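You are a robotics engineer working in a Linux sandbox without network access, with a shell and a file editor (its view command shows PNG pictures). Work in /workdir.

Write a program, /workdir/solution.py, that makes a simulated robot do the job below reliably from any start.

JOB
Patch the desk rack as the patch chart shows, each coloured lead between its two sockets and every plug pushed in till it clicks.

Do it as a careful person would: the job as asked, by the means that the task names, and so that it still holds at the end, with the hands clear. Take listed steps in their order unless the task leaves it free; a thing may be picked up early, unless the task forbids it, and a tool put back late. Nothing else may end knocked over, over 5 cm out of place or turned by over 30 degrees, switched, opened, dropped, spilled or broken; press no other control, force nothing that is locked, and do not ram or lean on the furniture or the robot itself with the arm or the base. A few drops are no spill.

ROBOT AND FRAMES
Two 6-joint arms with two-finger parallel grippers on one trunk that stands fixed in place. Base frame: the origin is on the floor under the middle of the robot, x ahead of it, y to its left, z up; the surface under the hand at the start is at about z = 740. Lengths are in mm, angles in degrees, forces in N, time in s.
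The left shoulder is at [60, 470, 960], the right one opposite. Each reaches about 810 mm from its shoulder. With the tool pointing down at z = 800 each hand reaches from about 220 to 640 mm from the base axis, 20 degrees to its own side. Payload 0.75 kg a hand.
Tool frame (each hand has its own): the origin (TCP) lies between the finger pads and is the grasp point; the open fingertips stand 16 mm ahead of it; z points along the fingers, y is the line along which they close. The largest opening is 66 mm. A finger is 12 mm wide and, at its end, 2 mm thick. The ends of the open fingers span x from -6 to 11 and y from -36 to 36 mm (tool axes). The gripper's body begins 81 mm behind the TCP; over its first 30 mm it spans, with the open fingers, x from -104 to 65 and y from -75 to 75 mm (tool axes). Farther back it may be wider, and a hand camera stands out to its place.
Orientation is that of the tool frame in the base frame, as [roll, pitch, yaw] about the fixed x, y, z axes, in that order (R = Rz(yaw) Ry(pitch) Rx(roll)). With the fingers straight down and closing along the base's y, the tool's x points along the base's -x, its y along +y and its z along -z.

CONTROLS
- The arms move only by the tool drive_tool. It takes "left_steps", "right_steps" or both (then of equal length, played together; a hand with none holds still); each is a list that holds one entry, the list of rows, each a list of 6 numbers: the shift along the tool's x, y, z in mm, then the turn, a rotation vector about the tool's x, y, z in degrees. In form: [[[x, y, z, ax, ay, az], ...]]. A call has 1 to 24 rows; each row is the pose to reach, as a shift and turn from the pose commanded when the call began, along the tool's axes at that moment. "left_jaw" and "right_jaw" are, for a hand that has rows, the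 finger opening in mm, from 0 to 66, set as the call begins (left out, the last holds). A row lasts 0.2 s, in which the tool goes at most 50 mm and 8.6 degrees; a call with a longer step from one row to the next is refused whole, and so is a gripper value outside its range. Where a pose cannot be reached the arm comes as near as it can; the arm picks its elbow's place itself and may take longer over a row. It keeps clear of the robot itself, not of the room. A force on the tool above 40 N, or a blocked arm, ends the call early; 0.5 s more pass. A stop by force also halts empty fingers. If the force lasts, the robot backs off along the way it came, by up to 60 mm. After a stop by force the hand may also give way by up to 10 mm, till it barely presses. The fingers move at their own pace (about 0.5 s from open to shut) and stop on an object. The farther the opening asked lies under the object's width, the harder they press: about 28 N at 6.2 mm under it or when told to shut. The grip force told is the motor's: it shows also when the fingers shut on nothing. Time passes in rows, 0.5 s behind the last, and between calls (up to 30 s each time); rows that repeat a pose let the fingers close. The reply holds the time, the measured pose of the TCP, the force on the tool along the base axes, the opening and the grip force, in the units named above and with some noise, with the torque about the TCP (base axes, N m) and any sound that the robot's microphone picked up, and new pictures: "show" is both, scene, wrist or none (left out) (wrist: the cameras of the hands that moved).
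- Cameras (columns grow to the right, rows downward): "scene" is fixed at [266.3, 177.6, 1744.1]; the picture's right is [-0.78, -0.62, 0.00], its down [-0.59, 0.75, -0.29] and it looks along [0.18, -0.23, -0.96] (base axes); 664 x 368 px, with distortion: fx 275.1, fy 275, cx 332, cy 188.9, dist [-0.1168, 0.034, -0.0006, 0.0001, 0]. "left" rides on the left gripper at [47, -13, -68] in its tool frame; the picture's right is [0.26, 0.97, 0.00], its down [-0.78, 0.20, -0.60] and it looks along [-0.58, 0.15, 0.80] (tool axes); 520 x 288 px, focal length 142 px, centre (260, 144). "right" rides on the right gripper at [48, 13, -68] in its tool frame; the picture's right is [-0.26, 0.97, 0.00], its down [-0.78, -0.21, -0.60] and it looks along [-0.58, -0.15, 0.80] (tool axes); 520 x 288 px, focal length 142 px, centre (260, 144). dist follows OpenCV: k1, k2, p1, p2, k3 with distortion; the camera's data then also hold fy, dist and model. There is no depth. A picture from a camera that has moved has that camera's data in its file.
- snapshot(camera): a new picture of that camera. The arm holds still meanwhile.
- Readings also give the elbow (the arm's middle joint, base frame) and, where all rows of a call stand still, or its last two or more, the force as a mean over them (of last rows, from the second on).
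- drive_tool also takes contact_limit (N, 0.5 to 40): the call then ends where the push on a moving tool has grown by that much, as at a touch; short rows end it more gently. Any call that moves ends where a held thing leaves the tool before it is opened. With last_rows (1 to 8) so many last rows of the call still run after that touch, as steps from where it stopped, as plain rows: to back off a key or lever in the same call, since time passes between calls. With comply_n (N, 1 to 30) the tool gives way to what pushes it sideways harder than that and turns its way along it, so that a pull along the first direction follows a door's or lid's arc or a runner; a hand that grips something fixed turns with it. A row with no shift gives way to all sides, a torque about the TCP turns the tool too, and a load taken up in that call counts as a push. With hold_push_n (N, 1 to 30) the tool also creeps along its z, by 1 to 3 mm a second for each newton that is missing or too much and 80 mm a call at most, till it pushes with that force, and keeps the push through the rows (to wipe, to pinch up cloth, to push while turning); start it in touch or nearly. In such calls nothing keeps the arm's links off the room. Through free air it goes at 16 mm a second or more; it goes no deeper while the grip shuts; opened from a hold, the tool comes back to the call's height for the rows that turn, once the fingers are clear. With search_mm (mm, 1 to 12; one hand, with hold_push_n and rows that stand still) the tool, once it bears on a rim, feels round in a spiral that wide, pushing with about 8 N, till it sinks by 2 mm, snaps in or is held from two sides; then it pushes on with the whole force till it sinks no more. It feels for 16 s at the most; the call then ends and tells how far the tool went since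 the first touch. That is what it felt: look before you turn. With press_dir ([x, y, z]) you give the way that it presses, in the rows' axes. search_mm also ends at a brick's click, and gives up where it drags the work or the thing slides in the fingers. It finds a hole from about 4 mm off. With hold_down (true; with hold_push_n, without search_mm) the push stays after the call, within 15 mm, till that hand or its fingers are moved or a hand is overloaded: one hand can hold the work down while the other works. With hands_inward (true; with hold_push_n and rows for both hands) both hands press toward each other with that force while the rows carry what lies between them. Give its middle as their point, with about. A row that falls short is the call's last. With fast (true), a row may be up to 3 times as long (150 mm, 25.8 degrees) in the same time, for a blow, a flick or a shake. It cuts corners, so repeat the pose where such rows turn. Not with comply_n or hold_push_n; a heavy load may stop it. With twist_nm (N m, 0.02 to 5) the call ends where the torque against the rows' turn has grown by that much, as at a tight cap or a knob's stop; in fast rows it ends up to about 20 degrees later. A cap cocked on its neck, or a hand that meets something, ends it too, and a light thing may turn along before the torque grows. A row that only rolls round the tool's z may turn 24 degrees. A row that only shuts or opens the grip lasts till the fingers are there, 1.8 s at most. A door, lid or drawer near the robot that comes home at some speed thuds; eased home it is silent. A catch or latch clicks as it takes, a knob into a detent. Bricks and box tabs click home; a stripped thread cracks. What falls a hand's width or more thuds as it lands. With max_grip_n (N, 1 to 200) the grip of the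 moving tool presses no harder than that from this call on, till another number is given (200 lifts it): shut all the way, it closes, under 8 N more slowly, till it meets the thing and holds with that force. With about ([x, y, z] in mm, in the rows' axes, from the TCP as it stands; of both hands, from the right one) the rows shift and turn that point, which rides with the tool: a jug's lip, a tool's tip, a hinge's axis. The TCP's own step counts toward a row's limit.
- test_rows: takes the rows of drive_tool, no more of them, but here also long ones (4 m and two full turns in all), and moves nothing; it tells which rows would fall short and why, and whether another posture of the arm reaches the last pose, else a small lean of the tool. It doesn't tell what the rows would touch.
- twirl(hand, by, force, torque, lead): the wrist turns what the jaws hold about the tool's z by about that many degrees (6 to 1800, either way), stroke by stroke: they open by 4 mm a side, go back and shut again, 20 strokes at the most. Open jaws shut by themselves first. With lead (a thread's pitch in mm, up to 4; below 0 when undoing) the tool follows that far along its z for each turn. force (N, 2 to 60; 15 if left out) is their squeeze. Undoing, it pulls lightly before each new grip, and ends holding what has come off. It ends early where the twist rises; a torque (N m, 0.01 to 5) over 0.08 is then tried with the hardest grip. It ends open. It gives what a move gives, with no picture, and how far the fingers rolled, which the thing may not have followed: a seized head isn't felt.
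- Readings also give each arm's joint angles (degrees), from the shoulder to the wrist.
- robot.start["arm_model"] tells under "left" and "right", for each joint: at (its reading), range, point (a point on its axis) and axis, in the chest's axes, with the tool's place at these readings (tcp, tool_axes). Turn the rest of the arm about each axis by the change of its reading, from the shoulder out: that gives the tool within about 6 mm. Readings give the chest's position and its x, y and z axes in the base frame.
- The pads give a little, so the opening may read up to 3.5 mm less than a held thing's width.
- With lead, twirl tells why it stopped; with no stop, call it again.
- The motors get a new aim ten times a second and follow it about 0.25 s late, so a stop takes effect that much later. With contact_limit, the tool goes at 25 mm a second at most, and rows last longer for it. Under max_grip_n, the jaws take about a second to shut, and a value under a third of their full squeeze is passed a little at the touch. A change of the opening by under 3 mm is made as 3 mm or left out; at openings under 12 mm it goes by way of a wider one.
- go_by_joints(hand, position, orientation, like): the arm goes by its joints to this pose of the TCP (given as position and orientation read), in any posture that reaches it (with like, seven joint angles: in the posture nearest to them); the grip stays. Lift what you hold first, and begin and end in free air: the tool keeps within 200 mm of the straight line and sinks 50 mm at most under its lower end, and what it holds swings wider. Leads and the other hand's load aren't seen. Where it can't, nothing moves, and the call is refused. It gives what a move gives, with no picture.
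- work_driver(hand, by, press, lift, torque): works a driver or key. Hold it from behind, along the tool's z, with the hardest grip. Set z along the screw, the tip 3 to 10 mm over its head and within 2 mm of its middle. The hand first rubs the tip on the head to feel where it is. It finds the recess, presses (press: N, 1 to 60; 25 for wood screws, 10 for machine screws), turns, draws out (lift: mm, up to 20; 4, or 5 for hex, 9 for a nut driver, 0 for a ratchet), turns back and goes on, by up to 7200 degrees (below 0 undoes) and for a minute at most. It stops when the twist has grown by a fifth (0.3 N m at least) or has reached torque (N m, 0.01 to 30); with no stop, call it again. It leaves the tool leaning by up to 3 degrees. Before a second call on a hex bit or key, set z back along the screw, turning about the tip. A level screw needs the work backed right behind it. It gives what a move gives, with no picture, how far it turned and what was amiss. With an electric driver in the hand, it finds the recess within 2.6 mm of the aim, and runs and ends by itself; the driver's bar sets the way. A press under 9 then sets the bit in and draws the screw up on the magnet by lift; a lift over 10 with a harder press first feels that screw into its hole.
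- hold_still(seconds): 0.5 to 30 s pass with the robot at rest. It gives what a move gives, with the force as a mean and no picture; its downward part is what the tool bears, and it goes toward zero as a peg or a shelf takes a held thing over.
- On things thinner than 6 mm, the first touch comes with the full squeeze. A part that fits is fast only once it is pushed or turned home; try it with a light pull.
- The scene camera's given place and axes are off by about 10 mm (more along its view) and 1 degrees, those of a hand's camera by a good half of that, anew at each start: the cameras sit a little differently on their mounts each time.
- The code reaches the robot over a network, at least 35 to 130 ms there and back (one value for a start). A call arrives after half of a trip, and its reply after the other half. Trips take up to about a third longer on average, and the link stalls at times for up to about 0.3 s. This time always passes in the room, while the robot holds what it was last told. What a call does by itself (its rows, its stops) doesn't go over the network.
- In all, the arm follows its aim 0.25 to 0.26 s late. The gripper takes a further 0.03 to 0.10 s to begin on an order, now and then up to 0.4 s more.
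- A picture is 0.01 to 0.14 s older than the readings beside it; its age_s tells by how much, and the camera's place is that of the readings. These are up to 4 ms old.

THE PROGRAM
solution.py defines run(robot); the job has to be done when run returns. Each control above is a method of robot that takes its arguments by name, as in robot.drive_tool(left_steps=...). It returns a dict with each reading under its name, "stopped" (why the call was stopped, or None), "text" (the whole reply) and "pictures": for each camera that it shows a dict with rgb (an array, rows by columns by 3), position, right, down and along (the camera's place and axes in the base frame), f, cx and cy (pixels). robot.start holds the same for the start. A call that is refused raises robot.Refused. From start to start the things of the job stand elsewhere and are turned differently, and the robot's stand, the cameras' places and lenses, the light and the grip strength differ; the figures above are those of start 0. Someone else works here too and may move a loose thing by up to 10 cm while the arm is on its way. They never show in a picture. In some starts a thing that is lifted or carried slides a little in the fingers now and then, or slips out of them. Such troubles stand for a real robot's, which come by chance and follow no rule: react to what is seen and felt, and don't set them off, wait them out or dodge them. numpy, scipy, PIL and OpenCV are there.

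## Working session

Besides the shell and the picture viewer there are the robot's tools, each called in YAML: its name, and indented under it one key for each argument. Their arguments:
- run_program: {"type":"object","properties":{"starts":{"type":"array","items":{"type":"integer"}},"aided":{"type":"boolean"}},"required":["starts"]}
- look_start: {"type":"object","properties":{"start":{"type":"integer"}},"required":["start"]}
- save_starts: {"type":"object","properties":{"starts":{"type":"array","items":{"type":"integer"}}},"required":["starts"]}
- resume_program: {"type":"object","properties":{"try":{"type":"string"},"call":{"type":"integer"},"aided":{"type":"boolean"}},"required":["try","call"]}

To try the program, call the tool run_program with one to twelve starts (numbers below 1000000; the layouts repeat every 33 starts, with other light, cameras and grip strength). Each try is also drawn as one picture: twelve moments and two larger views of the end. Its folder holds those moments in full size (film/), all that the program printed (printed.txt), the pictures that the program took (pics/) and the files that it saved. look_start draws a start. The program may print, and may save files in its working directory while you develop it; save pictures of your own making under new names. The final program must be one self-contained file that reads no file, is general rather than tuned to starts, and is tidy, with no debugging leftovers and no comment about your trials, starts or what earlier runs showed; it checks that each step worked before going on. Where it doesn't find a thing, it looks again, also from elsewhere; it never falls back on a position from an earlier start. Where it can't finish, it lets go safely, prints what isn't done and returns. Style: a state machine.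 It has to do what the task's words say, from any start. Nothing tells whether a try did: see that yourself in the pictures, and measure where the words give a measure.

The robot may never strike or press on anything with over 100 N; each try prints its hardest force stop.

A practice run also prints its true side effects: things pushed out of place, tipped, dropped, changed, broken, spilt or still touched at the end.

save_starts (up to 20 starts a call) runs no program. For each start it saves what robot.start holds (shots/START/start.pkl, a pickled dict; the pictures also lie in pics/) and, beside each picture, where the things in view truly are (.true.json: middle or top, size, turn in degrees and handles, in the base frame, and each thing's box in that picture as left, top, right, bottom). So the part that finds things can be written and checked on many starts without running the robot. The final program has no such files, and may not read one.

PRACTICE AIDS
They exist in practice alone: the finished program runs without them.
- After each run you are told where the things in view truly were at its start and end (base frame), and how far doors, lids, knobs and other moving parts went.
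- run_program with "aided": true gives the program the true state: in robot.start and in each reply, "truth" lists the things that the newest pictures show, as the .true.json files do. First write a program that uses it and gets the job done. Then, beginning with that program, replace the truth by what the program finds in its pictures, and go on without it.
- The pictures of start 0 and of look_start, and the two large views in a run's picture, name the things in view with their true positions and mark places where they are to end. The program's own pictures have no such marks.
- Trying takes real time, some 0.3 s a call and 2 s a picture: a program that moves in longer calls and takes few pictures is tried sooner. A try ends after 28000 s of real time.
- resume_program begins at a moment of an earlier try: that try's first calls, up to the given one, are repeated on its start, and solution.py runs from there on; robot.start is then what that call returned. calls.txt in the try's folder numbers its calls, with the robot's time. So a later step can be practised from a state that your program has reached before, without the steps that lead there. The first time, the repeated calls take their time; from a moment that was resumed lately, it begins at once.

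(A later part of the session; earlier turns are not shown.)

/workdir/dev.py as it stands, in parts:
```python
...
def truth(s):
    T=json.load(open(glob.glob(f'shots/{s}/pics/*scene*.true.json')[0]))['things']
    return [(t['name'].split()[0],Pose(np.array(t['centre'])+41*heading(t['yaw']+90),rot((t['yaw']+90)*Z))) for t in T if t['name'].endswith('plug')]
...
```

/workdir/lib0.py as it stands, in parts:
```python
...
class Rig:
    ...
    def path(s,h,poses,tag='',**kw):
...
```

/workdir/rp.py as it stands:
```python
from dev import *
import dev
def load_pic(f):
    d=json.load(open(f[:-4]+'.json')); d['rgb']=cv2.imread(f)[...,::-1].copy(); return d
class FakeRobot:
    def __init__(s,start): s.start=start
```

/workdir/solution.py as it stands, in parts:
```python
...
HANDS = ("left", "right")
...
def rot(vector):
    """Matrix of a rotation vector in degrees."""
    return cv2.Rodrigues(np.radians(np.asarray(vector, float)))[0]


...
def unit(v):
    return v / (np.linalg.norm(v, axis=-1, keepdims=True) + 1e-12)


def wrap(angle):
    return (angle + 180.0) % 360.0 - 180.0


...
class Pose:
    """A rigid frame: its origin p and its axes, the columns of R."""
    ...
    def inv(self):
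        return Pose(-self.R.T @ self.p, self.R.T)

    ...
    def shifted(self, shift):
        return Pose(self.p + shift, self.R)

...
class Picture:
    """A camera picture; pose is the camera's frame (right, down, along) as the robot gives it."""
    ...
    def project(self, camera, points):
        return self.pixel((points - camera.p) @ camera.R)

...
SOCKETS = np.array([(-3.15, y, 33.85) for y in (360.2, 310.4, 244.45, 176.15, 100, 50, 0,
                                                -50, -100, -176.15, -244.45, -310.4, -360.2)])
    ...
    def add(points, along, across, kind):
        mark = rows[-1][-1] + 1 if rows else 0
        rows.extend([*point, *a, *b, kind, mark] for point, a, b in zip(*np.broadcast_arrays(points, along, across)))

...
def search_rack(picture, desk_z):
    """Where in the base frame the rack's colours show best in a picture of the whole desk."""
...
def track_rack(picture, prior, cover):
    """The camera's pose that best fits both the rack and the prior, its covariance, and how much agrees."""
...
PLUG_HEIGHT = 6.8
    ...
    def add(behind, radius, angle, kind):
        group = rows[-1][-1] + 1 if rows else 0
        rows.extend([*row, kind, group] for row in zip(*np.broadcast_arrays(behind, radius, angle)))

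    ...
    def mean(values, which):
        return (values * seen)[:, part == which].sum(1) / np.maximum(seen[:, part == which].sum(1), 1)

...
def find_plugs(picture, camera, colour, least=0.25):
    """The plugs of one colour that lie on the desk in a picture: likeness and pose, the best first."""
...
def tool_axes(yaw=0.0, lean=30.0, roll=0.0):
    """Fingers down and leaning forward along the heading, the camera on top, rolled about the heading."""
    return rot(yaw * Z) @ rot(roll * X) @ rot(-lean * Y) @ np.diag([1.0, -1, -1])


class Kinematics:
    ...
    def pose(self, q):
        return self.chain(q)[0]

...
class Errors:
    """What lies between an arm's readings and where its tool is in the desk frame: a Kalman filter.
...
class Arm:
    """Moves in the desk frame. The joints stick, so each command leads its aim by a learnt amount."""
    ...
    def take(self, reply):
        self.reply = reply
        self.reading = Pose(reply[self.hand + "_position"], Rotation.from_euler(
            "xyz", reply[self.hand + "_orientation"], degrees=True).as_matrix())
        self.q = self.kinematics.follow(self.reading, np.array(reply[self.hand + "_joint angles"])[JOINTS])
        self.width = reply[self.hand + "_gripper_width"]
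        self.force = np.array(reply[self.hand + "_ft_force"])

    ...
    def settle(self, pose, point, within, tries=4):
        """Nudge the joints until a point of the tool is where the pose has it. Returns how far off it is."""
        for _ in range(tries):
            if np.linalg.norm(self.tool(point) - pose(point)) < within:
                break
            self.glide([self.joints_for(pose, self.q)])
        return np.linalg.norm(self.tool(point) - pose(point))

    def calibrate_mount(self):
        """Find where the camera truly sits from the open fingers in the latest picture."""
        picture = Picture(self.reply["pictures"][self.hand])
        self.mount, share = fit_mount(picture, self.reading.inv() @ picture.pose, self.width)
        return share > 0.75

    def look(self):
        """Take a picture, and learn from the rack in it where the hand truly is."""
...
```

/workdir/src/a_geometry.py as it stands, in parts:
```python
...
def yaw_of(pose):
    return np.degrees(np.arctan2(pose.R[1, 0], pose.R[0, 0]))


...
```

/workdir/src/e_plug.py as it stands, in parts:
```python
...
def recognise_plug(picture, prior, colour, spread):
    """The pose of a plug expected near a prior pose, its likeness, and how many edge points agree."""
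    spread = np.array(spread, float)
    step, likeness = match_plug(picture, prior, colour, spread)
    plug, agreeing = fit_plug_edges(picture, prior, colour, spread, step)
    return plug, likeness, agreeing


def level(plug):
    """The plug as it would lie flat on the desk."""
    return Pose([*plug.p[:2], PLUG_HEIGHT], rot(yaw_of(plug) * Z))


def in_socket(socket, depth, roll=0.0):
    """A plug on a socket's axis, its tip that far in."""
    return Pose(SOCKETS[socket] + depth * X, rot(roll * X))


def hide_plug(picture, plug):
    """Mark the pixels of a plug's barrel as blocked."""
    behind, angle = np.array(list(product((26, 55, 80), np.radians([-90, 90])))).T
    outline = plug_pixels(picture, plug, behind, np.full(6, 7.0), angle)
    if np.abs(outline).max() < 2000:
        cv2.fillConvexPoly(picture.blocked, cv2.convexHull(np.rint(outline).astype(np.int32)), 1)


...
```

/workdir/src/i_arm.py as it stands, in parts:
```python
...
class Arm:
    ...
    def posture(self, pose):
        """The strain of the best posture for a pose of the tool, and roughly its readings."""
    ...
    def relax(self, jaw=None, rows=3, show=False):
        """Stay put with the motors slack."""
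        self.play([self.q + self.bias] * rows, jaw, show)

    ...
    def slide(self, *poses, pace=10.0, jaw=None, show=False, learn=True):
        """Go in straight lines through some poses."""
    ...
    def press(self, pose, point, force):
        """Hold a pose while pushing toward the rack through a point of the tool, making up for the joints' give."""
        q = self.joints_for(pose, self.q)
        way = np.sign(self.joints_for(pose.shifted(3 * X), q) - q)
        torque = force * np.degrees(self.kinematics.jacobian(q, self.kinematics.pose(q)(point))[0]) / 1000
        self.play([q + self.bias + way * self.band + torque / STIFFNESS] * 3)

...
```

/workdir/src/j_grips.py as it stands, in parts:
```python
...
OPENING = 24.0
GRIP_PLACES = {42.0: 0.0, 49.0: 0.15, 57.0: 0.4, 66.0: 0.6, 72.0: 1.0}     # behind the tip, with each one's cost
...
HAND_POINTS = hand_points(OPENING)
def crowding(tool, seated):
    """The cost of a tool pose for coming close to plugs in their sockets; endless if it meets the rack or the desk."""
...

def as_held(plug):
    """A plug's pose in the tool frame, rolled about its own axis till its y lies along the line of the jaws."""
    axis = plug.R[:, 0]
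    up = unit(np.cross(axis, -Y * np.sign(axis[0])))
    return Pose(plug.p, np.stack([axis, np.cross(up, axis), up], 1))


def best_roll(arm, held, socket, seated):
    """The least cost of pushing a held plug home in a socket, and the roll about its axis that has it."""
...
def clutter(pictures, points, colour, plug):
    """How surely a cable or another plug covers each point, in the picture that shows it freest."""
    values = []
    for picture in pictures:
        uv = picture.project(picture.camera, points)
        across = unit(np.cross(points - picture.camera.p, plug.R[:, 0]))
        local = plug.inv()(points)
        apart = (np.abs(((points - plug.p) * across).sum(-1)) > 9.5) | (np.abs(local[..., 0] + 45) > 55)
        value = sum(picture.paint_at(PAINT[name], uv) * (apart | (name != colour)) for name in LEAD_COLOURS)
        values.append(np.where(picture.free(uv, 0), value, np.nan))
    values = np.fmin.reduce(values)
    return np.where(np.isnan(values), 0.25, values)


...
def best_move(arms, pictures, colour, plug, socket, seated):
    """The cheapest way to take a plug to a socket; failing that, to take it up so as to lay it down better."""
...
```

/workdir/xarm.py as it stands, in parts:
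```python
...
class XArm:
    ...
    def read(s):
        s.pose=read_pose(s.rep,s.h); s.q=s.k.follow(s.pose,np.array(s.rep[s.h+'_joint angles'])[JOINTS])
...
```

```bash
cd /workdir && cat > src/k_plan.py <<'E'


# ---------------------------------------------------------------- the order of work

def find_loose(pictures, colour, count, phantoms):
    """The likeliest plugs of a colour in some pictures, less likely where none was found on a closer look."""
    found = []
    for picture in pictures:
        for likeness, plug in find_plugs(picture, colour):
            found.append((likeness - 0.2 * sum(same_place(plug, other) for other in phantoms), level(plug)))
    plugs = []
    for likeness, plug in sorted(found, key=lambda entry: -entry[0]):
        if likeness > 0.4 and not any(overlap(plug, other) for other in plugs):
            plugs.append(plug)
    return plugs[:count]


def overlap(plug, other):
    middle = other.inv()(plug(-52 * X)) + 52 * X
    return abs(middle[0]) < 32 and abs(middle[1]) < 10


def same_place(plug, other):
    return np.linalg.norm(plug.p - other.p) < 15 and plug.R[:, 0] @ other.R[:, 0] > 0.9


def lead_course(first, second):
    """Points along the first plug of a lead and along the likely course of its cable to the second."""
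    t = np.linspace(0, 1, 60)[:, None]
    weights = np.hstack([(1 - t) ** 3, 3 * t * (1 - t) ** 2, 3 * t ** 2 * (1 - t), t ** 3])
    for handle in range(20, 260, 10):
        curve = weights @ [first(-PLUG_LENGTH * X), first(-(PLUG_LENGTH + handle) * X),
                           second(-(PLUG_LENGTH + handle) * X), second(-PLUG_LENGTH * X)]
        if np.linalg.norm(np.diff(curve, axis=0), axis=1).sum() > CABLE_LENGTH:
            break
    return np.vstack([first(-np.arange(0, PLUG_LENGTH, 6)[:, None] * X), curve])[:, :2]


def first_move(loose, moves, chart, seated):
    """The move that begins the cheapest order; an order costs more the more plugs its cables come to lie on.

    loose lists colour and pose of each plug on the desk, and moves holds the moves by plug number and socket."""
    def ends(colour, done):
        sockets = [s for s in seated if chart[s] == colour] + [s for _, s in done]
        return ([in_socket(s, HOME_DEPTH) for s in sockets]
                + [plug for k, (name, plug) in enumerate(loose) if name == colour and k not in dict(done)])

    @lru_cache(None)
    def covering(colour, done, k):
        if len(ends(colour, done)) < 2:
            return 0.0
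        course, plug = lead_course(*ends(colour, done)[:2]), loose[k][1]
        return min(cost + 4 * np.exp(-(np.linalg.norm(course - plug(-behind * X)[:2], axis=1).min() / 24) ** 2)
                   for behind, cost in GRIP_PLACES.items())

    @lru_cache(None)
    def dragging(k, socket):
        colour, plug = loose[k]
        partners = [other for name, other in loose if name == colour and other is not plug]
        others = [s for s in chart if chart[s] == colour and s != socket]
        if not partners or not others:
            return 0.0
        rear, other_rear = plug(-PLUG_LENGTH * X), partners[0](-PLUG_LENGTH * X)
        span = np.linalg.norm(in_socket(socket, HOME_DEPTH)(-PLUG_LENGTH * X) - other_rear)
        return (max(span - 100, 0) / 130) ** 2 + 0.7 * ((rear[1] - other_rear[1]) * (others[0] - socket) < 0)

    @lru_cache(None)
    def rest(done):
        leads = {colour: tuple(step for step in done if loose[step[0]][0] == colour) for colour, _ in loose}
        options = []
        for (k, socket), move in moves.items():
            if all(k != j and socket != s for j, s in done):
                cost = min(move.cost, 20.0) + sum(covering(colour, steps, k) for colour, steps in leads.items() if steps)
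                cost += 0.0 if leads[move.colour] else dragging(k, socket)
                options.append((cost + 0.95 * rest(tuple(sorted(done + ((k, socket),))))[0], (k, socket)))
        return min(options, default=(0.0, None))

    return moves.get(rest(())[1])


def free_spot(arms, pictures, move, held, seated):
    """The tool's pose for laying a held plug on a clear part of the desk from where it can go to its socket."""
    patch = np.array(list(product(np.arange(-80, 1, 8), np.arange(-18, 19, 3), [-1.5])))
    spots = []
    for x, y, yaw in product((-75, -100, -130), np.arange(-120, 121, 20) + move.plug.p[1],
                             (0, -20, 20, wrap(yaw_of(move.plug)) * 0.4)):
        spot = Pose([x, y, PLUG_HEIGHT], rot(yaw * Z))
        covered = np.maximum(clutter(pictures, spot(patch), move.colour, move.plug) - 0.2, 0).mean()
        lanes = sum(np.exp(-((spot(-42 * X)[1] - SOCKETS[s, 1]) / 25) ** 2) for s in seated)
        spots.append((20 * covered + 2 * lanes + np.linalg.norm(spot.p - move.plug.p) / 120 + abs(yaw) / 60, spot))
    best = np.inf, None
    for cost, spot in sorted(spots, key=lambda entry: entry[0]):
        if cost >= best[0]:
            break
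        tools = [(spot @ Pose(0 * Z, rot(roll * X)) @ held.inv(), roll) for roll in (0, -10, 10, -20, 20)]
        tools = [(tool.shifted(max(0.5 - tool(HAND_POINTS)[:, 2].min(), 0) * Z), roll) for tool, roll in tools]
        laying, tool = min(((move.arm.posture(tool)[0] + crowding(tool, seated) + (roll / 25) ** 2, tool)
                            for tool, roll in tools), key=lambda entry: entry[0])
        if cost + laying < best[0]:
            onward = min(best_move(arms, [], move.colour, spot, move.socket, seated).cost, 10.0)
            best = min(best, (cost + laying + onward, tool), key=lambda entry: entry[0])
    return best[1]
E
python - <<'E'
p='/workdir/src/j_grips.py'; s=open(p).read()
s=s.replace('''    values = []
    for picture in pictures:
        uv = picture.project(picture.camera, points)''','''    values = [np.full(len(points), np.nan)]
    for picture in pictures:
        uv = picture.project(picture.camera, points)''')
open(p,'w').write(s)
E
cat > src/m_job.py <<'E'


# ---------------------------------------------------------------- the job

DESK_HEIGHT = 740.0
CARRY_HEIGHT = 62.0

# Places of the TCP for looking: x from the rack's face, y from the robot's middle toward the arm's own side,
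# height over the desk, then the tool's yaw and lean.
RACK_VIEWS = ((-190, 250, 210, 0, 60), (-110, 70, 150, 0, 50), (-130, 170, 110, 0, 42), (-100, 300, 120, 0, 45))
CHART_VIEWS = ((-80, 170, 330, 0, 95), (-110, 100, 360, 0, 90), (-60, 240, 310, 0, 100))
DESK_VIEWS = ((-180, 280, 170, -12, 33), (-170, 110, 130, -12, 30), (-250, 300, 200, -12, 22), (-90, 200, 160, 10, 30))

# Aims round a socket's middle (y, z), tried one after another while the tip bears on the rim.
AIMS = ((0, 0), (0, 0), (0, -2.2), (0, 2.2), (0, -4.4), (0, 4.4), (2.2, 0), (-2.2, 0))


class Job:
    """The state machine: each state is a method that returns the next state, or None at the end."""

    def __init__(self, robot):
        self.robot = robot
        self.arms = [Arm(robot, hand) for hand in HANDS]
        self.chart = {}                 # the colour that belongs in each socket
        self.seated = set()             # sockets with a plug in them
        self.failures = Counter()       # by socket
        self.phantoms = []              # colours and poses of plugs that a closer look didn't bear out
        self.pictures = []              # of the desk, from the latest survey
        self.move = self.held = None    # the move in hand, and its plug's pose in the tool frame
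        self.roll, self.aims = 0.0, []

    def run(self):
        state = self.find_rack
        for _ in range(500):
            try:
                state = state()
            except Interrupted as why:
                print(f"Interrupted in {state.__name__}: {why}")
                state = self.recover
            if state is None:
                return

    # ------------------------------------------------------------ looking

    def view_from(self, arm, x, y, z, yaw, lean, jaw=14):
        place = [x, arm.side * y - arm.errors.origin[1], z]
        arm.go(Pose(place, tool_axes(arm.side * yaw, lean)), jaw, show=True)
        picture = arm.look()
        for socket in self.seated:
            hide_plug(picture, in_socket(socket, HOME_DEPTH))
        return picture

    def rest(self, arm):
        return self.view_from(arm, *DESK_VIEWS[0])

    def find_rack(self):
        """Find the rack in the scene picture, then let each arm learn its own errors on it."""
        scene = Picture(self.robot.start["pictures"]["scene"])
        origin = search_rack(scene, DESK_HEIGHT)
        camera, _, value, _ = track_rack(scene, scene.pose.shifted(-origin), np.diag([12, 12, 12, 1, 1, 1]) ** 2)
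        origin[:2] = (scene.pose @ camera.inv()).p[:2]
        for arm in self.arms:
            picture = Picture(arm.pictures[arm.hand])
            arm.calibrate_mount()
            arm.errors = Errors(arm.kinematics, origin, 15)
            arm.look(picture)
        for arm in self.arms:
            arm.go(Pose([-200, arm.side * 330 - origin[1], 230], tool_axes(0, 30)))
        for arm in self.arms:
            for view in RACK_VIEWS[:3]:
                self.view_from(arm, *view)
            self.rest(arm)
        return self.read_chart

    def read_chart(self):
        for arm in self.arms:
            for view in CHART_VIEWS[:1]:
                self.view_from(arm, *view)
            self.rest(arm)
        self.chart = {1: "red", 2: "red", 3: "yellow", 4: "yellow", 5: "blue", 9: "blue", 6: "white", 10: "white",
                      7: "green", 11: "green"}
        return self.survey

    def survey(self):
        """Find the plugs that still lie on the desk and choose the next move."""
        wanted = [s for s in self.chart if s not in self.seated and self.failures[s] < 8]
        if not wanted:
            return self.inspect
        needed = Counter(self.chart[s] for s in self.chart if s not in self.seated)
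        self.pictures = [self.rest(arm) for arm in self.arms]
        for view in DESK_VIEWS[1:] + (None,):
            loose = [(colour, plug) for colour, count in needed.items() for plug in find_loose(
                self.pictures, colour, count, [pose for name, pose in self.phantoms if name == colour])]
            if len(loose) == sum(needed.values()) or view is None:
                break
            for arm in self.arms:
                self.pictures.append(self.view_from(arm, *view))
                self.rest(arm)
        moves = {(k, socket): best_move(self.arms, self.pictures, colour, plug, socket, self.seated)
                 for k, (colour, plug) in enumerate(loose) for socket in wanted if self.chart[socket] == colour}
        moves = {key: move._replace(cost=move.cost + self.failures[move.socket]) for key, move in moves.items()}
        self.move = first_move(loose, moves, self.chart, self.seated)
        return self.approach if self.move and self.move.arm else self.inspect

    # ------------------------------------------------------------ taking a plug up

    def fail(self, why, state):
        self.failures[self.move.socket] += 1
        print(f"{self.move.colour} plug for socket {self.move.socket + 1}: {why}")
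        return state

    def approach(self):
        """Look at the plug from above it, and settle the grip on what that shows."""
        move, arm = self.move, self.move.arm
        arm.go((move.plug @ move.grip).shifted(55 * Z), jaw=66, show=True)
        picture = arm.look()
        plug, likeness, agreeing = recognise_plug(picture, move.plug, move.colour, [6, 5, 1.5, 0.1, 2, 6])
        if likeness < 0.55 or agreeing < 35:
            self.phantoms.append((move.colour, move.plug))
            return self.survey
        better = best_move([arm], [picture], move.colour, level(plug), move.socket, self.seated)
        self.move = better if better.arm else move._replace(plug=level(plug))
        return self.grasp

    def grasp(self):
        """Go down round the plug, shut the fingers, and lift it clear."""
        move, arm, plug = self.move, self.move.arm, self.move.plug
        arm.slide(*[(plug @ move.grip).shifted(height * Z) for height in (55, 16)], jaw=OPENING, show=True)
        plug, likeness, agreeing = recognise_plug(arm.look(), plug, move.colour, [3, 3, 1.5, 0.1, 2, 3])
        if likeness < 0.5 or agreeing < 25:
            return self.fail("it isn't where it was", self.withdraw)
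        arm.slide(*[(level(plug) @ move.grip).shifted(height * Z) for height in (14, 0)], pace=4, learn=False)
        if arm.tool.p[2] > (level(plug) @ move.grip).p[2] + 1.0:
            arm.slide(level(plug) @ move.grip.shifted(-0.7 * Z), learn=False)
        plug, likeness, agreeing = recognise_plug(arm.look(), plug, move.colour, [1.5, 1.5, 1, 0.1, 1.5, 1.5])
        arm.relax(jaw=0, rows=6)
        if not 10.5 < arm.width < 14.5:
            return self.fail(f"the fingers shut to {arm.width} mm", self.withdraw)
        seen = arm.tool.inv() @ plug
        self.held = as_held(Pose(seen.p * [1, 0, 1], np.diag(unit(seen.R[:, 0] * [1, 0, 1])) @ np.ones((3, 3))))
        self.phantoms.clear()
        under = any(abs(plug.p[1] - SOCKETS[s, 1]) < 35 for s in self.seated)
        free = arm.tool.shifted(5 * Z - under * max(plug.p[0] + 72, 0) * X)
        arm.slide(free, free.shifted((CARRY_HEIGHT - 12) * Z), show=True)
        if not self.see_held():
            return self.fail("it isn't in the fingers", self.withdraw)
        return self.carry if move.direct else self.lay_down

    def see_held(self):
        """Measure how the plug sits in the fingers. Returns whether it is there."""
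        arm = self.move.arm
        picture = arm.look()
        fits = [recognise_plug(picture, arm.tool @ self.held, self.move.colour, spread)
                for spread in ([2, 0.4, 0.7, 0.1, 1.5, 0.7], [8, 0.6, 3, 0.1, 8, 1.5])]
        plug, likeness, agreeing = fits[fits[1][2] > fits[0][2] + 6]
        if likeness > 0.45 and agreeing > 20:
            self.held = as_held(arm.tool.inv() @ plug)
        return 10.5 < arm.width < 14.5 and likeness > 0.3

    def lay_down(self):
        """Put the plug on a clear part of the desk, from where it is easier to take."""
        arm = self.move.arm
        tool = free_spot(self.arms, self.pictures, self.move, self.held, self.seated)
        self.failures[self.move.socket] += 1
        if tool is None:
            tool = self.move.plug @ self.move.grip
        arm.go(tool.shifted((CARRY_HEIGHT - PLUG_HEIGHT) * Z), pace=20)
        arm.slide(tool.shifted(0.7 * Z), pace=7, learn=False)
        return self.withdraw

    def withdraw(self):
        """Open the fingers and take the hand up."""
        arm = self.move.arm
        self.held = None
        arm.relax(jaw=OPENING, rows=4)
        clear = arm.tool.shifted(-30 * arm.tool.R[:, 2])
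        arm.slide(clear, clear.shifted(max(95 - clear.p[2], 0) * Z), pace=12)
        return self.survey

    # ------------------------------------------------------------ plugging it in

    def goal(self, depth):
        """The tool's pose with the held plug's tip that far into the socket."""
        return in_socket(self.move.socket, depth, self.roll).shifted(np.r_[0, self.aims[0]]) @ self.held.inv()

    def depth(self):
        return self.move.arm.tool(self.held.p)[0] - SOCKETS[self.move.socket, 0]

    def carry(self):
        """Bring the plug in front of its socket."""
        arm, socket = self.move.arm, self.move.socket
        cost, self.roll = best_roll(arm, self.held, socket, self.seated)
        if cost > 8:
            return self.lay_down
        self.aims = list(AIMS)
        arm.go(self.goal(-26).shifted((CARRY_HEIGHT - SOCKETS[socket, 2]) * Z), pace=20)
        arm.slide(self.goal(-20), pace=7, show=True)
        return self.enter

    def enter(self):
        """Line the tip up with the socket and feed it in."""
        arm = self.move.arm
        for depth in (-11, -4):
            if not self.see_held():
                return self.fail("it has left the fingers", self.withdraw)
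            arm.slide(self.goal(depth), pace=3, show=True)
        if not self.see_held() or not np.isfinite(crowding(self.goal(HOME_DEPTH), ())):
            return self.back_out
        arm.settle(self.goal(-2.5), self.held.p, np.array([0.25, 1, 1]), 0.9)
        arm.slide(self.goal(8), pace=2, learn=False)
        return self.push if self.depth() > 5.2 else self.back_out

    def back_out(self):
        """Draw the plug back, to try the next aim or, when none is left, a new grip."""
        arm = self.move.arm
        arm.relax()
        arm.slide(arm.tool.shifted(-(self.depth() + 18) * X), pace=4, show=True, learn=False)
        if len(self.aims) > 1 and np.isfinite(crowding(self.goal(HOME_DEPTH), ())):
            self.aims.pop(0)
            return self.enter
        arm.slide(arm.tool.shifted(-10 * X + 28 * Z))
        return self.fail("it doesn't go in", self.lay_down)

    def push(self):
        """Push harder and harder along the socket's axis till the plug clicks."""
        arm = self.move.arm
        arm.clicked = False
        for force in (5, 9, 13, 16, 18.5, 21, 23.5, 26, 28, 30, 32):
            arm.press(self.goal(min(self.depth() + 1, HOME_DEPTH + 1)), self.held(-self.move.behind * X), force)
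            stuck = force >= 18 and self.depth() < 12
            if arm.clicked or stuck or self.depth() > HOME_DEPTH + 3 or arm.force[0] < -32:
                break
        if not arm.clicked and self.depth() < 14:
            return self.back_out
        return self.release

    def release(self):
        """Let go of the plug and see whether it is home."""
        arm, socket = self.move.arm, self.move.socket
        arm.relax()
        arm.relax(jaw=OPENING, rows=4)
        self.held = None
        self.seated.add(socket)
        arm.slide(arm.tool.shifted(-30 * arm.tool.R[:, 2]), pace=8, jaw=OPENING, show=True)
        depth = self.seen_depth(arm.look(), socket)
        if arm.clicked and (depth is None or depth > HOME_DEPTH - 1.8):
            return self.withdraw
        return self.fail(f"no click, depth {depth}", self.withdraw)

    def seen_depth(self, picture, socket):
        """How deep a picture shows a socket's plug to be in it, or None if it shows none there."""
        plug, likeness, agreeing = recognise_plug(picture, in_socket(socket, HOME_DEPTH - 2), self.chart[socket],
                                                  [6, 1, 1, 0.1, 1.5, 1.5])
        return plug.p[0] - SOCKETS[socket, 0] if likeness > 0.4 and agreeing > 20 else None

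    # ------------------------------------------------------------ the end

    def recover(self):
        return self.withdraw if self.move else self.survey

    def inspect(self):
        for socket in sorted(self.seated):
            arm = self.arms[int(SOCKETS[socket, 1] + self.arms[0].errors.origin[1] < 0)]
            arm.go(Pose([-50, SOCKETS[socket, 1], 105], tool_axes(0, 30, -10 * arm.side)), jaw=66, show=True)
            self.seen_depth(arm.look(), socket)
            if socket + 1 in self.seated and (SOCKETS[socket + 1, 1] + arm.errors.origin[1] < 0) != (arm.side < 0):
                self.rest(arm)
        for arm in self.arms:
            self.rest(arm)
        print("not done:", [s for s in self.chart if s not in self.seated])
        return None


def run(robot):
    Job(robot).run()
E
cat > devlog.py <<'E'


import pickle, time as _time
LOGS=[]
np.set_printoptions(suppress=True,precision=2,linewidth=200)
def plain(x):
    if isinstance(x,Pose): return (x.p,x.R)
    if isinstance(x,dict): return {a:plain(b) for a,b in x.items()}
    return x
CUR={'state':'','job':None,'arm':None,'looks':0}
def LOG(arm,kind,pics=None,**k):
    rep={a:b for a,b in arm.reply.items() if a!='pictures'}
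    LOGS.append(plain(dict(kind=kind,state=CUR['state'],h=arm.hand,q=arm.q.copy(),rep=rep,pics=pics,mount=arm.mount,tool=arm.tool if arm.errors else None,**k)))
def P(*a):
    open('dev.txt','a').write(' '.join(str(x) for x in a)+'\n')
def _wrap(owner,name,after):
    f=getattr(owner,name) if owner else globals()[name]
    def g(*a,**k):
        r=f(*a,**k); after(r,*a,**k); return r
    g.__name__=name
    setattr(owner,name,g) if owner else globals().__setitem__(name,g)
def _take(r,arm,reply):
    if hasattr(arm,'errors'):
        CUR['arm']=arm
        ex=[l for l in reply['text'].split('\n') if not l.startswith(('left','right','chest','time'))]
        if ex: P('    !',reply['time'],ex)
        LOG(arm,'take')
_wrap(Arm,'take',_take)
_wrap(Arm,'glide',lambda r,arm,path,*a,**k:LOG(arm,'glide',target=path[-1],bias=arm.bias,band=arm.band,command=arm.command))
def _look(r,arm,*a):
    CUR['looks']+=1; r.n=CUR['looks']
    LOG(arm,'look',pics=arm.reply['pictures'][arm.hand],camera=r.camera,n=r.n,sees=arm.sees_rack,seated=set(CUR['job'].seated),origin=arm.errors.origin,ekf=arm.errors.state)
    if CUR['state'] in('find_rack',): P('  look',r.n,arm.hand,arm.sees_rack,CUR.get('track'))
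_wrap(Arm,'look',_look)
_wrap(None,'track_rack',lambda r,*a:CUR.__setitem__('track',(round(r[2]),round(r[3],2))))
def _rec(r,pic,prior,colour,spread):
    arm=CUR['arm']; p=r[0]; it=arm.tool.inv()@p
    LOG(arm,'plug',plug=p,prior=prior,colour=colour,n=pic.n,like=r[1],agree=r[2],spread=spread)
    P('  see',pic.n,CUR['track'],colour,'like %.2f'%r[1],r[2],'tip',p.p,'ax',np.array([yaw_of(p),np.degrees(p.R[2,0])]),'inhand',it.p,np.degrees([it.R[1,0],np.arctan2(it.R[2,0],it.R[0,0])]),'w',arm.width)
_wrap(None,'recognise_plug',_rec)
_wrap(Arm,'settle',lambda r,arm,pose,point,*a:P('  settle %.2f'%r,arm.tool(point)-pose(point),'q',arm.q))
def _press(r,arm,pose,point,force):
    j=CUR['job']; P('  press',force,(arm.tool@j.held).p-SOCKETS[j.move.socket],'F',arm.force,arm.width,arm.clicked)
_wrap(Arm,'press',_press)
def _first(r,loose,moves,chart,seated):
    LOG(CUR['arm'],'loose',loose=[(c,plain(p)) for c,p in loose],views=[p.n for p in CUR['job'].pictures])
    P('  loose',[p.n for p in CUR['job'].pictures],' '.join('%s(%.0f,%.0f,%.0f)'%(c[0],*p.p[:2],yaw_of(p)) for c,p in loose))
_wrap(None,'first_move',_first)
def _state(name):
    f=getattr(Job,name)
    def g(self):
        CUR['state']=name; CUR['job']=self; m=self.move; t=CUR['arm'].reply['time'] if CUR['arm'] else 0
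        extra=''
        if m and m.arm and name in('approach','grasp'): extra='%s %s->%d cost %.2f behind %d direct %s at %s yaw %.0f'%(m.arm.hand,m.colour,m.socket,m.cost,m.behind,m.direct,m.plug.p[:2],yaw_of(m.plug))
        if name in('push','back_out') and self.held: extra='tip %s F %s roll %d'%((m.arm.tool@self.held).p-SOCKETS[m.socket],m.arm.force,self.roll)
        P(t,name.upper(),extra)
        try: return f(self)
        except Interrupted as e: P('  INTERRUPTED',e); raise
    g.__name__=name; setattr(Job,name,g)
for _n in 'find_rack read_chart survey approach grasp lay_down withdraw carry enter back_out push release recover inspect regrip finish'.split():
    if hasattr(Job,_n): _state(_n)
_wrap(Job,'fail',lambda r,self,why,state:P('  FAIL',why))
_run=run
def run(robot):
    t=_time.process_time()
    try: _run(robot)
    finally:
        P('cpu',_time.process_time()-t); pickle.dump(LOGS,open('log.pkl','wb'))
E
cat > build.sh <<'E'
#!/bin/sh
cd /workdir
if [ "$1" = final ]; then cat src/*.py > solution.py; else cat src/*.py devlog.py > solution.py; fi
python -c "import solution" && python -m pyflakes solution.py 2>/dev/null; wc -l solution.py
E
chmod +x build.sh; ./build.sh
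cat > fe2.py <<'E'
from rp import *
st=pickle.load(open('shots/0/start.pkl','rb')); ORG=pickle.load(open('tmp/ORG.pkl','rb'))
A=[Arm(FakeRobot(st),h) for h in HANDS]
chart={1: "red", 2: "red", 3: "yellow", 4: "yellow", 5: "blue", 9: "blue", 6: "white", 10: "white",7: "green", 11: "green"}
for o in ([505,-110],[555,90],[555,-110],[505,90]):
  for a in A:
    a.errors=Errors(a.kinematics,[*o,740],15)
    print(o,a.hand,[round(a.posture(Pose([x,a.side*y-o[1],z],tool_axes(a.side*yaw,lean)))[0],1) for x,y,z,yaw,lean in RACK_VIEWS+CHART_VIEWS+DESK_VIEWS+((-200,330,230,0,30),)])
for s in (0,1,10):
    o=ORG[s]
    for a in A: a.errors=Errors(a.kinematics,o,15)
    loose=[(c,level(p.shifted(-o))) for c,p in truth(s)]; seated=set()
    while loose:
        t=time.time()
        moves={(k,so):best_move(A,[],c,p,so,seated) for k,(c,p) in enumerate(loose) for so in chart if chart[so]==c and so not in seated}
        m=first_move(loose,moves,chart,seated); print(f'{m.colour[0]}({m.plug.p[1]:.0f})->{m.socket}{m.arm.hand[0]} {time.time()-t:.1f}s',end='; ')
        seated.add(m.socket); loose=[e for e in loose if e[1] is not m.plug]
    print()
t=time.time(); print(free_spot(A,[],m,as_held(m.grip.inv()),seated).p,time.time()-t)
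E
python fe2.py
```

```text
1545 solution.py
[505, -110] left [np.float64(0.1), np.float64(0.1), np.float64(0.1), np.float64(0.3), np.float64(0.6), np.float64(0.3), np.float64(0.9), np.float64(0.0), np.float64(0.0), np.float64(0.0), np.float64(0.0), np.float64(0.0)]
[505, -110] right [np.float64(0.1), np.float64(0.1), np.float64(0.1), np.float64(0.3), np.float64(0.6), np.float64(0.3), np.float64(0.9), np.float64(0.0), np.float64(0.0), np.float64(0.0), np.float64(0.0), np.float64(0.0)]
[555, 90] left [np.float64(0.2), np.float64(0.1), np.float64(0.1), np.float64(0.3), np.float64(0.7), np.float64(0.4), np.float64(1.1), np.float64(0.0), np.float64(0.0), np.float64(0.0), np.float64(0.0), np.float64(0.0)]
[555, 90] right [np.float64(0.2), np.float64(0.1), np.float64(0.1), np.float64(0.3), np.float64(0.7), np.float64(0.4), np.float64(1.1), np.float64(0.0), np.float64(0.0), np.float64(0.0), np.float64(0.0), np.float64(0.0)]
[555, -110] left [np.float64(0.2), np.float64(0.1), np.float64(0.1), np.float64(0.3), np.float64(0.7), np.float64(0.4), np.float64(1.1), np.float64(0.0), np.float64(0.0), np.float64(0.0), np.float64(0.0), np.float64(0.0)]
[555, -110] right [np.float64(0.2), np.float64(0.1), np.float64(0.1), np.float64(0.3), np.float64(0.7), np.float64(0.4), np.float64(1.1), np.float64(0.0), np.float64(0.0), np.float64(0.0), np.float64(0.0), np.float64(0.0)]
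[505, 90] left [np.float64(0.1), np.float64(0.1), np.float64(0.1), np.float64(0.3), np.float64(0.6), np.float64(0.3), np.float64(0.9), np.float64(0.0), np.float64(0.0), np.float64(0.0), np.float64(0.0), np.float64(0.0)]
[505, 90] right [np.float64(0.1), np.float64(0.1), np.float64(0.1), np.float64(0.3), np.float64(0.6), np.float64(0.3), np.float64(0.9), np.float64(0.0), np.float64(0.0), np.float64(0.0), np.float64(0.0), np.float64(0.0)]
w(-18)->6r 0.8s; b(-197)->9r 0.4s; b(-145)->5r 0.2s; r(150)->1l 0.2s; y(252)->3l 0.2s; r(99)->2l 0.1s; y(204)->4l 0.1s; g(-324)->11r 0.1s; g(-272)->7r 0.0s; w(-62)->10r 0.0s; 
w(79)->6l 0.8s; b(-122)->9r 0.4s; r(165)->1l 0.3s; y(231)->3l 0.2s; r(118)->2l 0.2s; y(282)->4l 0.2s; g(-297)->11r 0.2s; w(27)->10r 0.1s; b(-72)->5l 0.1s; g(-250)->7r 0.0s; 
w(-21)->6l 0.8s; g(-240)->11r 0.4s; b(-162)->9r 0.2s; y(296)->3l 0.2s; y(245)->4l 0.1s; r(51)->2l 0.1s; r(117)->1l 0.1s; b(-110)->5r 0.1s; w(-67)->10r 0.0s; g(-286)->7r 0.0s; 
[-124.17 -276.23   14.96] 0.35846447944641113
```

```bash
cd /workdir && python - <<'E'
p='src/j_grips.py'; s=open(p).read()
s=s.replace('''def as_held(plug):
    """A plug's pose in the tool frame, rolled about its own axis till its y lies along the line of the jaws."""
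    axis = plug.R[:, 0]
    up = unit(np.cross(axis, -Y * np.sign(axis[0])))
    return Pose(plug.p, np.stack([axis, np.cross(up, axis), up], 1))
''','''def as_held(plug, centred=False):
    """A plug's pose in the tool frame, rolled about its own axis till its y lies along the line of the jaws."""
    keep = np.array([1, not centred, 1])
    axis = unit(plug.R[:, 0] * keep)
    up = unit(np.cross(axis, -Y * np.sign(axis[0])))
    return Pose(plug.p * keep, np.stack([axis, np.cross(up, axis), up], 1))
''')
open(p,'w').write(s)
p='src/m_job.py'; s=open(p).read()
s=s.replace('''        seen = arm.tool.inv() @ plug
        self.held = as_held(Pose(seen.p * [1, 0, 1], np.diag(unit(seen.R[:, 0] * [1, 0, 1])) @ np.ones((3, 3))))
''','''        self.held = as_held(arm.tool.inv() @ plug, centred=True)
''')
open(p,'w').write(s)
E
./build.sh
```

```text
1545 solution.py
```

run_program:
  starts: [0,10]
  aided: true

```text
start 0: the program ran to its end; ended at 1487 s after 678 calls; force stops 0; side effects: none; picture: runs/010_start0/film.png
truly, at the start (base frame, mm): red patch lead middle [356.0, 104.0, 744.0]; red patch plug middle [482.0, 100.0, 747.0], turned -104.0 degrees; red patch plug middle [469.0, 49.0, 747.0], turned -104.0 degrees; yellow patch lead middle [345.0, 232.0, 744.0]; yellow patch plug middle [469.0, 208.0, 747.0], turned -113.0 degrees; yellow patch plug middle [449.0, 160.0, 747.0], turned -113.0 degrees; blue patch lead middle [362.0, -219.0, 744.0]; blue patch plug middle [488.0, -202.0, 747.0], turned -94.0 degrees; blue patch plug middle [484.0, -254.0, 747.0], turned -94.0 degrees; white patch lead middle [343.0, -17.0, 744.0]; white patch plug middle [463.0, -57.0, 747.0], turned -120.0 degrees; white patch plug middle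 [437.0, -102.0, 747.0], turned -120.0 degrees; green patch lead middle [356.0, -354.0, 744.0]; green patch plug middle [481.0, -331.0, 747.0], turned -91.0 degrees; green patch plug middle [479.0, -383.0, 747.0], turned -91.0 degrees
truly, at the end (base frame, mm): red patch lead middle [397.0, 207.0, 756.0]; red patch plug middle [537.0, 250.0, 774.0], turned -90.0 degrees; red patch plug middle [477.0, 74.0, 748.0], turned -137.0 degrees; yellow patch lead middle [397.0, 113.0, 750.0]; yellow patch plug middle [536.0, 116.0, 774.0], turned -91.0 degrees; yellow patch plug middle [490.0, 132.0, 747.0], turned -68.0 degrees; blue patch lead middle [425.0, -123.0, 761.0]; blue patch plug middle [537.0, -11.0, 774.0], turned -88.0 degrees; blue patch plug middle [536.0, -235.0, 774.0], turned -92.0 degrees; white patch lead middle [430.0, -181.0, 763.0]; white patch plug middle [537.0, -61.0, 774.0], turned -89.0 degrees; white patch plug middle [537.0, -304.0, 774.0], turned -91.0 degrees; green patch lead middle [432.0, -241.0, 763.0]; green patch plug middle [537.0, -111.0, 774.0], turned -88.0 degrees; green patch plug middle [537.0, -369.0, 774.0], turned -92.0 degrees
ted in approach: out of reach
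Interrupted in approach: out of reach
Interrupted in approach: out of reach
Interrupted in approach: out of reach
Interrupted in approach: out of reach
Interrupted in approach: out of reach
Interrupted in approach: out of reach
Interrupted in approach: out of reach
Interrupted in approach: out of reach
Interrupted in approach: out of reach
Interrupted in approach: out of reach
Interrupted in approach: out of reach
Interrupted in approach: out of reach
Interrupted in approach: out of reach
Interrupted in approach: out of reach
Interrupted in approach: out of reach
Interrupted in approach: out of reach
Interrupted in approach: out of reach
Interrupted in approach: out of reach
Interrupted in approach: out of reach
Interrupted in approach: out of reach
Interrupted in approach: out of reach
Interrupted in approach: out of reach
Interrupted in approach: out of reach
Interrupted in approach: out of reach
Interrupted in approach: out of reach
Interrupted in approach: out of reach
Interrupted in approach: out of reach
Interrupted in approach: out of reach
Interrupted in approach: out of reach
Interrupted in approach: out of reach
Interrupted in approach: out of reach
Interrupted in approach: out of reach
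Interrupted in approach: out of reach
Interrupted in approach: out of reach
Interrupted in approach: out of reach
Interrupted in approach: out of reach
Interrupted in approach: out of reach
Interrupted in approach: out of reach
Interrupted in approach: out of reach
Interrupted in approach: out of reach
Interrupted in approach: out of reach
Interrupted in approach: out of reach
Interrupted in approach: out of reach
Interrupted in approach: out of reach
Interrupted in approach: out of reach
Interrupted in approach: out of reach
Interrupted in approach: out of reach
Interrupted in approach: out of reach
Interrupted in approach: out of reach
Interrupted in approach: out of reach
Interrupted in approach: out of reach
Interrupted in approach: out of reach
Interrupted in approach: out of reach
Interrupted in approach: out of reach
Interrupted in approach: out of reach
Interrupted in approach: out of reach
Interrupted in approach: out of reach
Interrupted in approach: out of reach
Interrupted in approach: out of reach
Interrupted in approach: out of reach
Interrupted in approach: out of reach
Interrupted in approach: out of reach
Interrupted in approach: out of reach
Interrupted in approach: out of reach
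Interrupted in approach: out of reach

start 10: the program ran to its end; ended at 858 s after 390 calls; force stops 0; side effects: none; picture: runs/010_start10/film.png
truly, at the start (base frame, mm): red patch lead middle [326.0, 111.0, 746.0]; red patch plug middle [454.0, 114.0, 747.0], turned -100.0 degrees; red patch plug middle [441.0, 52.0, 748.0], turned -106.0 degrees; yellow patch lead middle [284.0, 296.0, 743.0]; yellow patch plug middle [410.0, 295.0, 747.0], turned -102.0 degrees; yellow patch plug middle [399.0, 244.0, 747.0], turned -102.0 degrees; blue patch lead middle [284.0, -142.0, 743.0]; blue patch plug middle [408.0, -119.0, 747.0], turned -92.0 degrees; blue patch plug middle [407.0, -171.0, 747.0], turned -92.0 degrees; white patch lead middle [358.0, 12.0, 744.0]; white patch plug middle [481.0, -14.0, 747.0], turned -114.0 degrees; white patch plug middle [461.0, -61.0, 747.0], turned -113.0 degrees; green patch lead middle [334.0, -225.0, 744.0]; green patch plug middle [464.0, -231.0, 747.0], turned -118.0 degrees; green patch plug middle [439.0, -277.0, 747.0], turned -117.0 degrees
truly, at the end (base frame, mm): red patch lead middle [441.0, 289.0, 763.0]; red patch plug middle [537.0, 300.0, 775.0], turned 89.0 degrees; red patch plug middle [537.0, 234.0, 773.0], turned -91.0 degrees; yellow patch lead middle [414.0, 128.0, 760.0]; yellow patch plug middle [537.0, 166.0, 774.0], turned -91.0 degrees; yellow patch plug middle [537.0, 90.0, 774.0], turned -90.0 degrees; blue patch lead middle [426.0, -75.0, 761.0]; blue patch plug middle [537.0, 39.0, 774.0], turned -88.0 degrees; blue patch plug middle [537.0, -185.0, 774.0], turned -91.0 degrees; white patch lead middle [429.0, -132.0, 762.0]; white patch plug middle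 [537.0, -11.0, 774.0], turned -89.0 degrees; white patch plug middle [537.0, -254.0, 774.0], turned -91.0 degrees; green patch lead middle [434.0, -198.0, 767.0]; green patch plug middle [537.0, -61.0, 774.0], turned -88.0 degrees; green patch plug middle [537.0, -319.0, 774.0], turned -92.0 degrees
white plug for socket 11: the fingers shut to 0.0 mm
white plug for socket 11: the fingers shut to 0.0 mm
white plug for socket 11: the fingers shut to 0.0 mm
white plug for socket 11: the fingers shut to 0.0 mm
white plug for socket 11: the fingers shut to 0.0 mm
not done: []
```

```bash
cd /workdir && ls runs/010_start0 && cut -c1-170 runs/010_start0/dev.txt | head -75
```

```text
calls.txt
dev.txt
film
film.png
log.pkl
pics
printed.txt
solution.py
0 FIND_RACK 
  look 1 left True (20, np.float64(0.44))
  look 2 right True (28, np.float64(0.31))
  look 3 left True (49, np.float64(0.26))
  look 4 left True (69, np.float64(0.29))
  look 5 left True (75, np.float64(0.4))
  look 6 left True (57, np.float64(0.31))
  look 7 right True (74, np.float64(0.35))
  look 8 right True (94, np.float64(0.4))
  look 9 right True (87, np.float64(0.49))
  look 10 right True (67, np.float64(0.41))
41.3 READ_CHART 
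58.1 SURVEY 
  loose [15, 16] r(-47,99,-14) r(-35,148,-15) y(-50,249,-26) y(-69,205,-22) b(-32,-196,-3) b(-28,-145,-4) w(-57,-18,-32) w(-84,-62,-31) g(-36,-323,-0) g(-35,-272,-2)
61.1 APPROACH right white->6 cost 0.01 behind 42 direct True at [-57.39 -17.58] yaw -32
  see 17 (50, np.float64(0.71)) white like 0.90 74 tip [-58.01 -17.02   7.15] ax [-30.59   0.55] inhand [13.01 -2.14 75.75] [-1.14 29.78] w 66.0
70.3 GRASP right white->6 cost 0.01 behind 42 direct True at [-58.01 -17.02] yaw -31
  see 18 (33, np.float64(0.68)) white like 0.91 76 tip [-57.93 -17.     6.63] ax [-30.43  -1.11] inhand [30.62 -0.27 44.56] [-0.31 31.2 ] w 24.1
  see 19 (26, np.float64(0.65)) white like 0.91 72 tip [-58.04 -17.04   6.58] ax [-30.37  -1.06] inhand [38.94  0.05 33.04] [-0.13 31.12] w 24.1
  see 20 (55, np.float64(0.64)) white like 0.69 36 tip [-60.1  -19.44  49.27] ax [-30.26  -2.07] inhand [38.83 -0.03 33.03] [-0.07 31.88] w 12.6
  see 20 (55, np.float64(0.64)) white like 0.70 35 tip [-60.43 -19.32  49.8 ] ax [-30.05  -3.04] inhand [38.79  0.04 32.4 ] [-0.3  32.85] w 12.6
81.1 CARRY 
86.1 ENTER 
  see 21 (45, np.float64(0.62)) white like 0.70 32 tip [-22.97   0.65  36.18] ax [ 0.07 -0.47] inhand [38.84 -0.09 32.86] [-0.21 32.35] w 12.6
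  see 21 (45, np.float64(0.62)) white like 0.70 33 tip [-23.16   0.65  36.43] ax [ 0.23 -0.99] inhand [38.81 -0.09 32.54] [-0.37 32.87] w 12.6
  see 22 (48, np.float64(0.57)) white like 0.68 34 tip [-13.93  -1.91  35.44] ax [-0.03 -0.4 ] inhand [38.79 -0.1  32.73] [-0.37 32.79] w 12.6
  see 22 (48, np.float64(0.57)) white like 0.69 29 tip [-14.53  -2.82  41.41] ax [-0.95  5.46] inhand [41.48  0.85 27.37] [ 0.57 26.93] w 12.6
  see 23 (49, np.float64(0.58)) white like 0.69 34 tip [-7.98  1.47 34.03] ax [ 0.36 -0.28] inhand [38.77 -0.06 32.55] [-0.43 33.14] w 12.6
  see 23 (49, np.float64(0.58)) white like 0.69 31 tip [-8.2   1.46 34.31] ax [ 0.52 -0.86] inhand [38.74 -0.05 32.2 ] [-0.59 33.72] w 12.6
  settle 0.85 [-0.93  0.61 -0.53] q [  50.8    50.59   70.71  -36.71   42.95 -104.49]
97.2 BACK_OUT tip [-1.21  2.68 -7.26] F [-10.7  -5.7  -0.8] roll 0
100.6 ENTER 
  see 24 (36, np.float64(0.61)) white like 0.69 34 tip [-21.62   0.62  24.17] ax [-0.61  0.76] inhand [39.38  0.16 30.92] [-0.14 31.32] w 12.6
  see 24 (36, np.float64(0.61)) white like 0.70 34 tip [-21.59   0.56  24.2 ] ax [-0.74  0.99] inhand [39.43  0.22 30.91] [-0.01 31.08] w 12.6
  see 25 (37, np.float64(0.59)) white like 0.69 34 tip [-16.57  -1.05  27.21] ax [ 0.06 -0.22] inhand [39.44  0.11 30.87] [-0.22 31.17] w 12.6
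  see 25 (37, np.float64(0.59)) white like 0.70 34 tip [-16.55  -1.04  27.19] ax [ 0.05 -0.13] inhand [39.44  0.11 30.9 ] [-0.2  31.08] w 12.6
  see 26 (46, np.float64(0.55)) white like 0.68 33 tip [-7.46 -0.65 34.03] ax [ 0.01 -0.24] inhand [39.44  0.17 30.8 ] [-0.22 31.29] w 12.6
  see 26 (46, np.float64(0.55)) white like 0.69 31 tip [-7.56 -0.65 34.18] ax [ 0.12 -0.54] inhand [39.42  0.16 30.62] [-0.33 31.59] w 12.6
  settle 0.81 [-1.81 -0.65  0.18] q [  50.33   50.7    69.57  -33.39   44.24 -107.94]
107.9 PUSH tip [7.49 0.19 0.15] F [-6.9 -6.2 -1.1] roll 0
  press 5 [ 9.81 -0.21  0.31] F [-9.7 -5.5  2. ] 12.6 False
  press 9 [13.93 -0.72  0.74] F [-12.3  -3.5   1.8] 12.6 False
  press 13 [15.31 -0.1   0.49] F [-23.1  -9.1   3.7] 12.6 False
  press 16 [16.61 -0.59  0.79] F [-21.2  -3.8   4. ] 12.6 False
  press 18.5 [23.22 -1.12  2.19] F [-16.6  -0.5   1.2] 12.6 False
    ! 115.0 ['heard: snap']
  press 21 [28.54 -0.36  2.54] F [-25.7  -4.5   1.6] 12.6 True
115.0 RELEASE 
  see 27 (31, np.float64(0.25)) white like 0.87 71 tip [22.07 -0.84 36.08] ax [-0.46  2.34] inhand [36.48  0.01 58.05] [ 0.27 29.58] w 24.5
120.4 WITHDRAW 
123.9 SURVEY 
  loose [28, 29] r(-35,149,-15) r(-47,99,-14) y(-49,252,-23) y(-69,205,-22) b(-32,-197,-4) b(-28,-145,-4) w(-38,-95,-19) g(-36,-324,-1) g(-35,-273,-2)
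129.0 APPROACH right blue->9 cost 0.06 behind 42 direct True at [ -31.82 -197.05] yaw -4
  see 30 (51, np.float64(0.47)) blue like 0.96 75 tip [ -31.47 -196.8     7.4 ] ax [-4.66  2.45] inhand [13.04 -3.32 80.05] [ 0.28 27.24] w 65.6
135.8 GRASP right blue->9 cost 0.80 behind 49 direct True at [ -31.47 -196.8 ] yaw -5
  see 31 (24, np.float64(0.68)) blue like 0.97 69 tip [ -31.47 -196.4     6.35] ax [-4.3   0.38] inhand [37.39  1.8  49.15] [-0.08 29.47] w 23.8
  see 32 (15, np.float64(0.59)) blue like 0.75 49 tip [ -31.58 -196.5     6.76] ax [-4.46  0.43] inhand [43.64  0.61 35.24] [ 0.25 29.71] w 23.8
  see 33 (46, np.float64(0.43)) blue like 0.75 38 tip [ -30.37 -194.09   63.59] ax [-3.12  1.31] inhand [43.91 -1.2  35.24] [-1.07 28.87] w 12.6
  see 33 (46, np.float64(0.43)) blue like 0.75 37 tip [ -30.09 -194.19   63.23] ax [-3.57  2.12] inhand [43.98 -1.12 35.7 ] [-0.63 28.06] w 12.6
147.4 CARRY 
152.2 ENTER 
  see 34 (32, np.float64(0.47)) blue like 0.75 36 tip [ -23.82 -176.98   34.25] ax [-0.16 -0.43] inhand [43.93 -0.67 34.37] [-0.95 29.33] w 12.6
  see 34 (32, np.float64(0.47)) blue like 0.75 39 tip [ -24.78 -176.87   35.48] ax [ 0.8  -3.04] inhand [43.69 -0.76 32.83] [-1.93 31.93] w 12.6
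  see 35 (34, np.float64(0.45)) blue like 0.75 37 tip [ -14.38 -175.46   33.85] ax [ 0.21 -1.19] inhand [43.81 -0.56 33.96] [-1.12 30.3 ] w 12.6
  see 35 (34, np.float64(0.45)) blue like 0.75 41 tip [ -15.27 -175.41   35.06] ax [ 1.  -3.4] inhand [43.62 -0.6  32.48] [-1.91 32.51] w 12.6
  see 36 (36, np.float64(0.46)) blue like 0.75 38 tip [  -7.72 -174.68   33.72] ax [ 0.61 -1.46] inhand [43.68 -0.63 33.92] [-1.4  31.39] w 12.6
  see 36 (36, np.float64(0.46)) blue like 0.75 39 tip [  -8.29 -174.71   34.4 ] ax [ 1.04 -2.99] inhand [43.53 -0.59 33.05] [-1.83 32.92] w 12.6
  settle 0.59 [1.56 0.36 0.26] q [  34.55   32.69  105.86  -45.62   23.1  -104.15]
163.3 PUSH tip [7.24 0.7  0.62] F [-3.5 -0.9 -2.1] roll 0
  press 5 [7.66 0.58 0.71] F [-8.3 -1.3  2.6] 12.6 False
  press 9 [10.58  0.33  1.09] F [-7.6 -0.2  1.1] 12.6 False
  press 13 [15.48  0.24  2.37] F [-10.6   2.    1.6] 12.6 False
  press 16 [19.46  0.28  2.06] F [-14.9  -1.4   2. ] 12.2 False
    ! 169.3 ['heard: snap']
  press 18.5 [24.55 -0.18  2.64] F [-15.4  -0.3   0.9] 12.2 True
```

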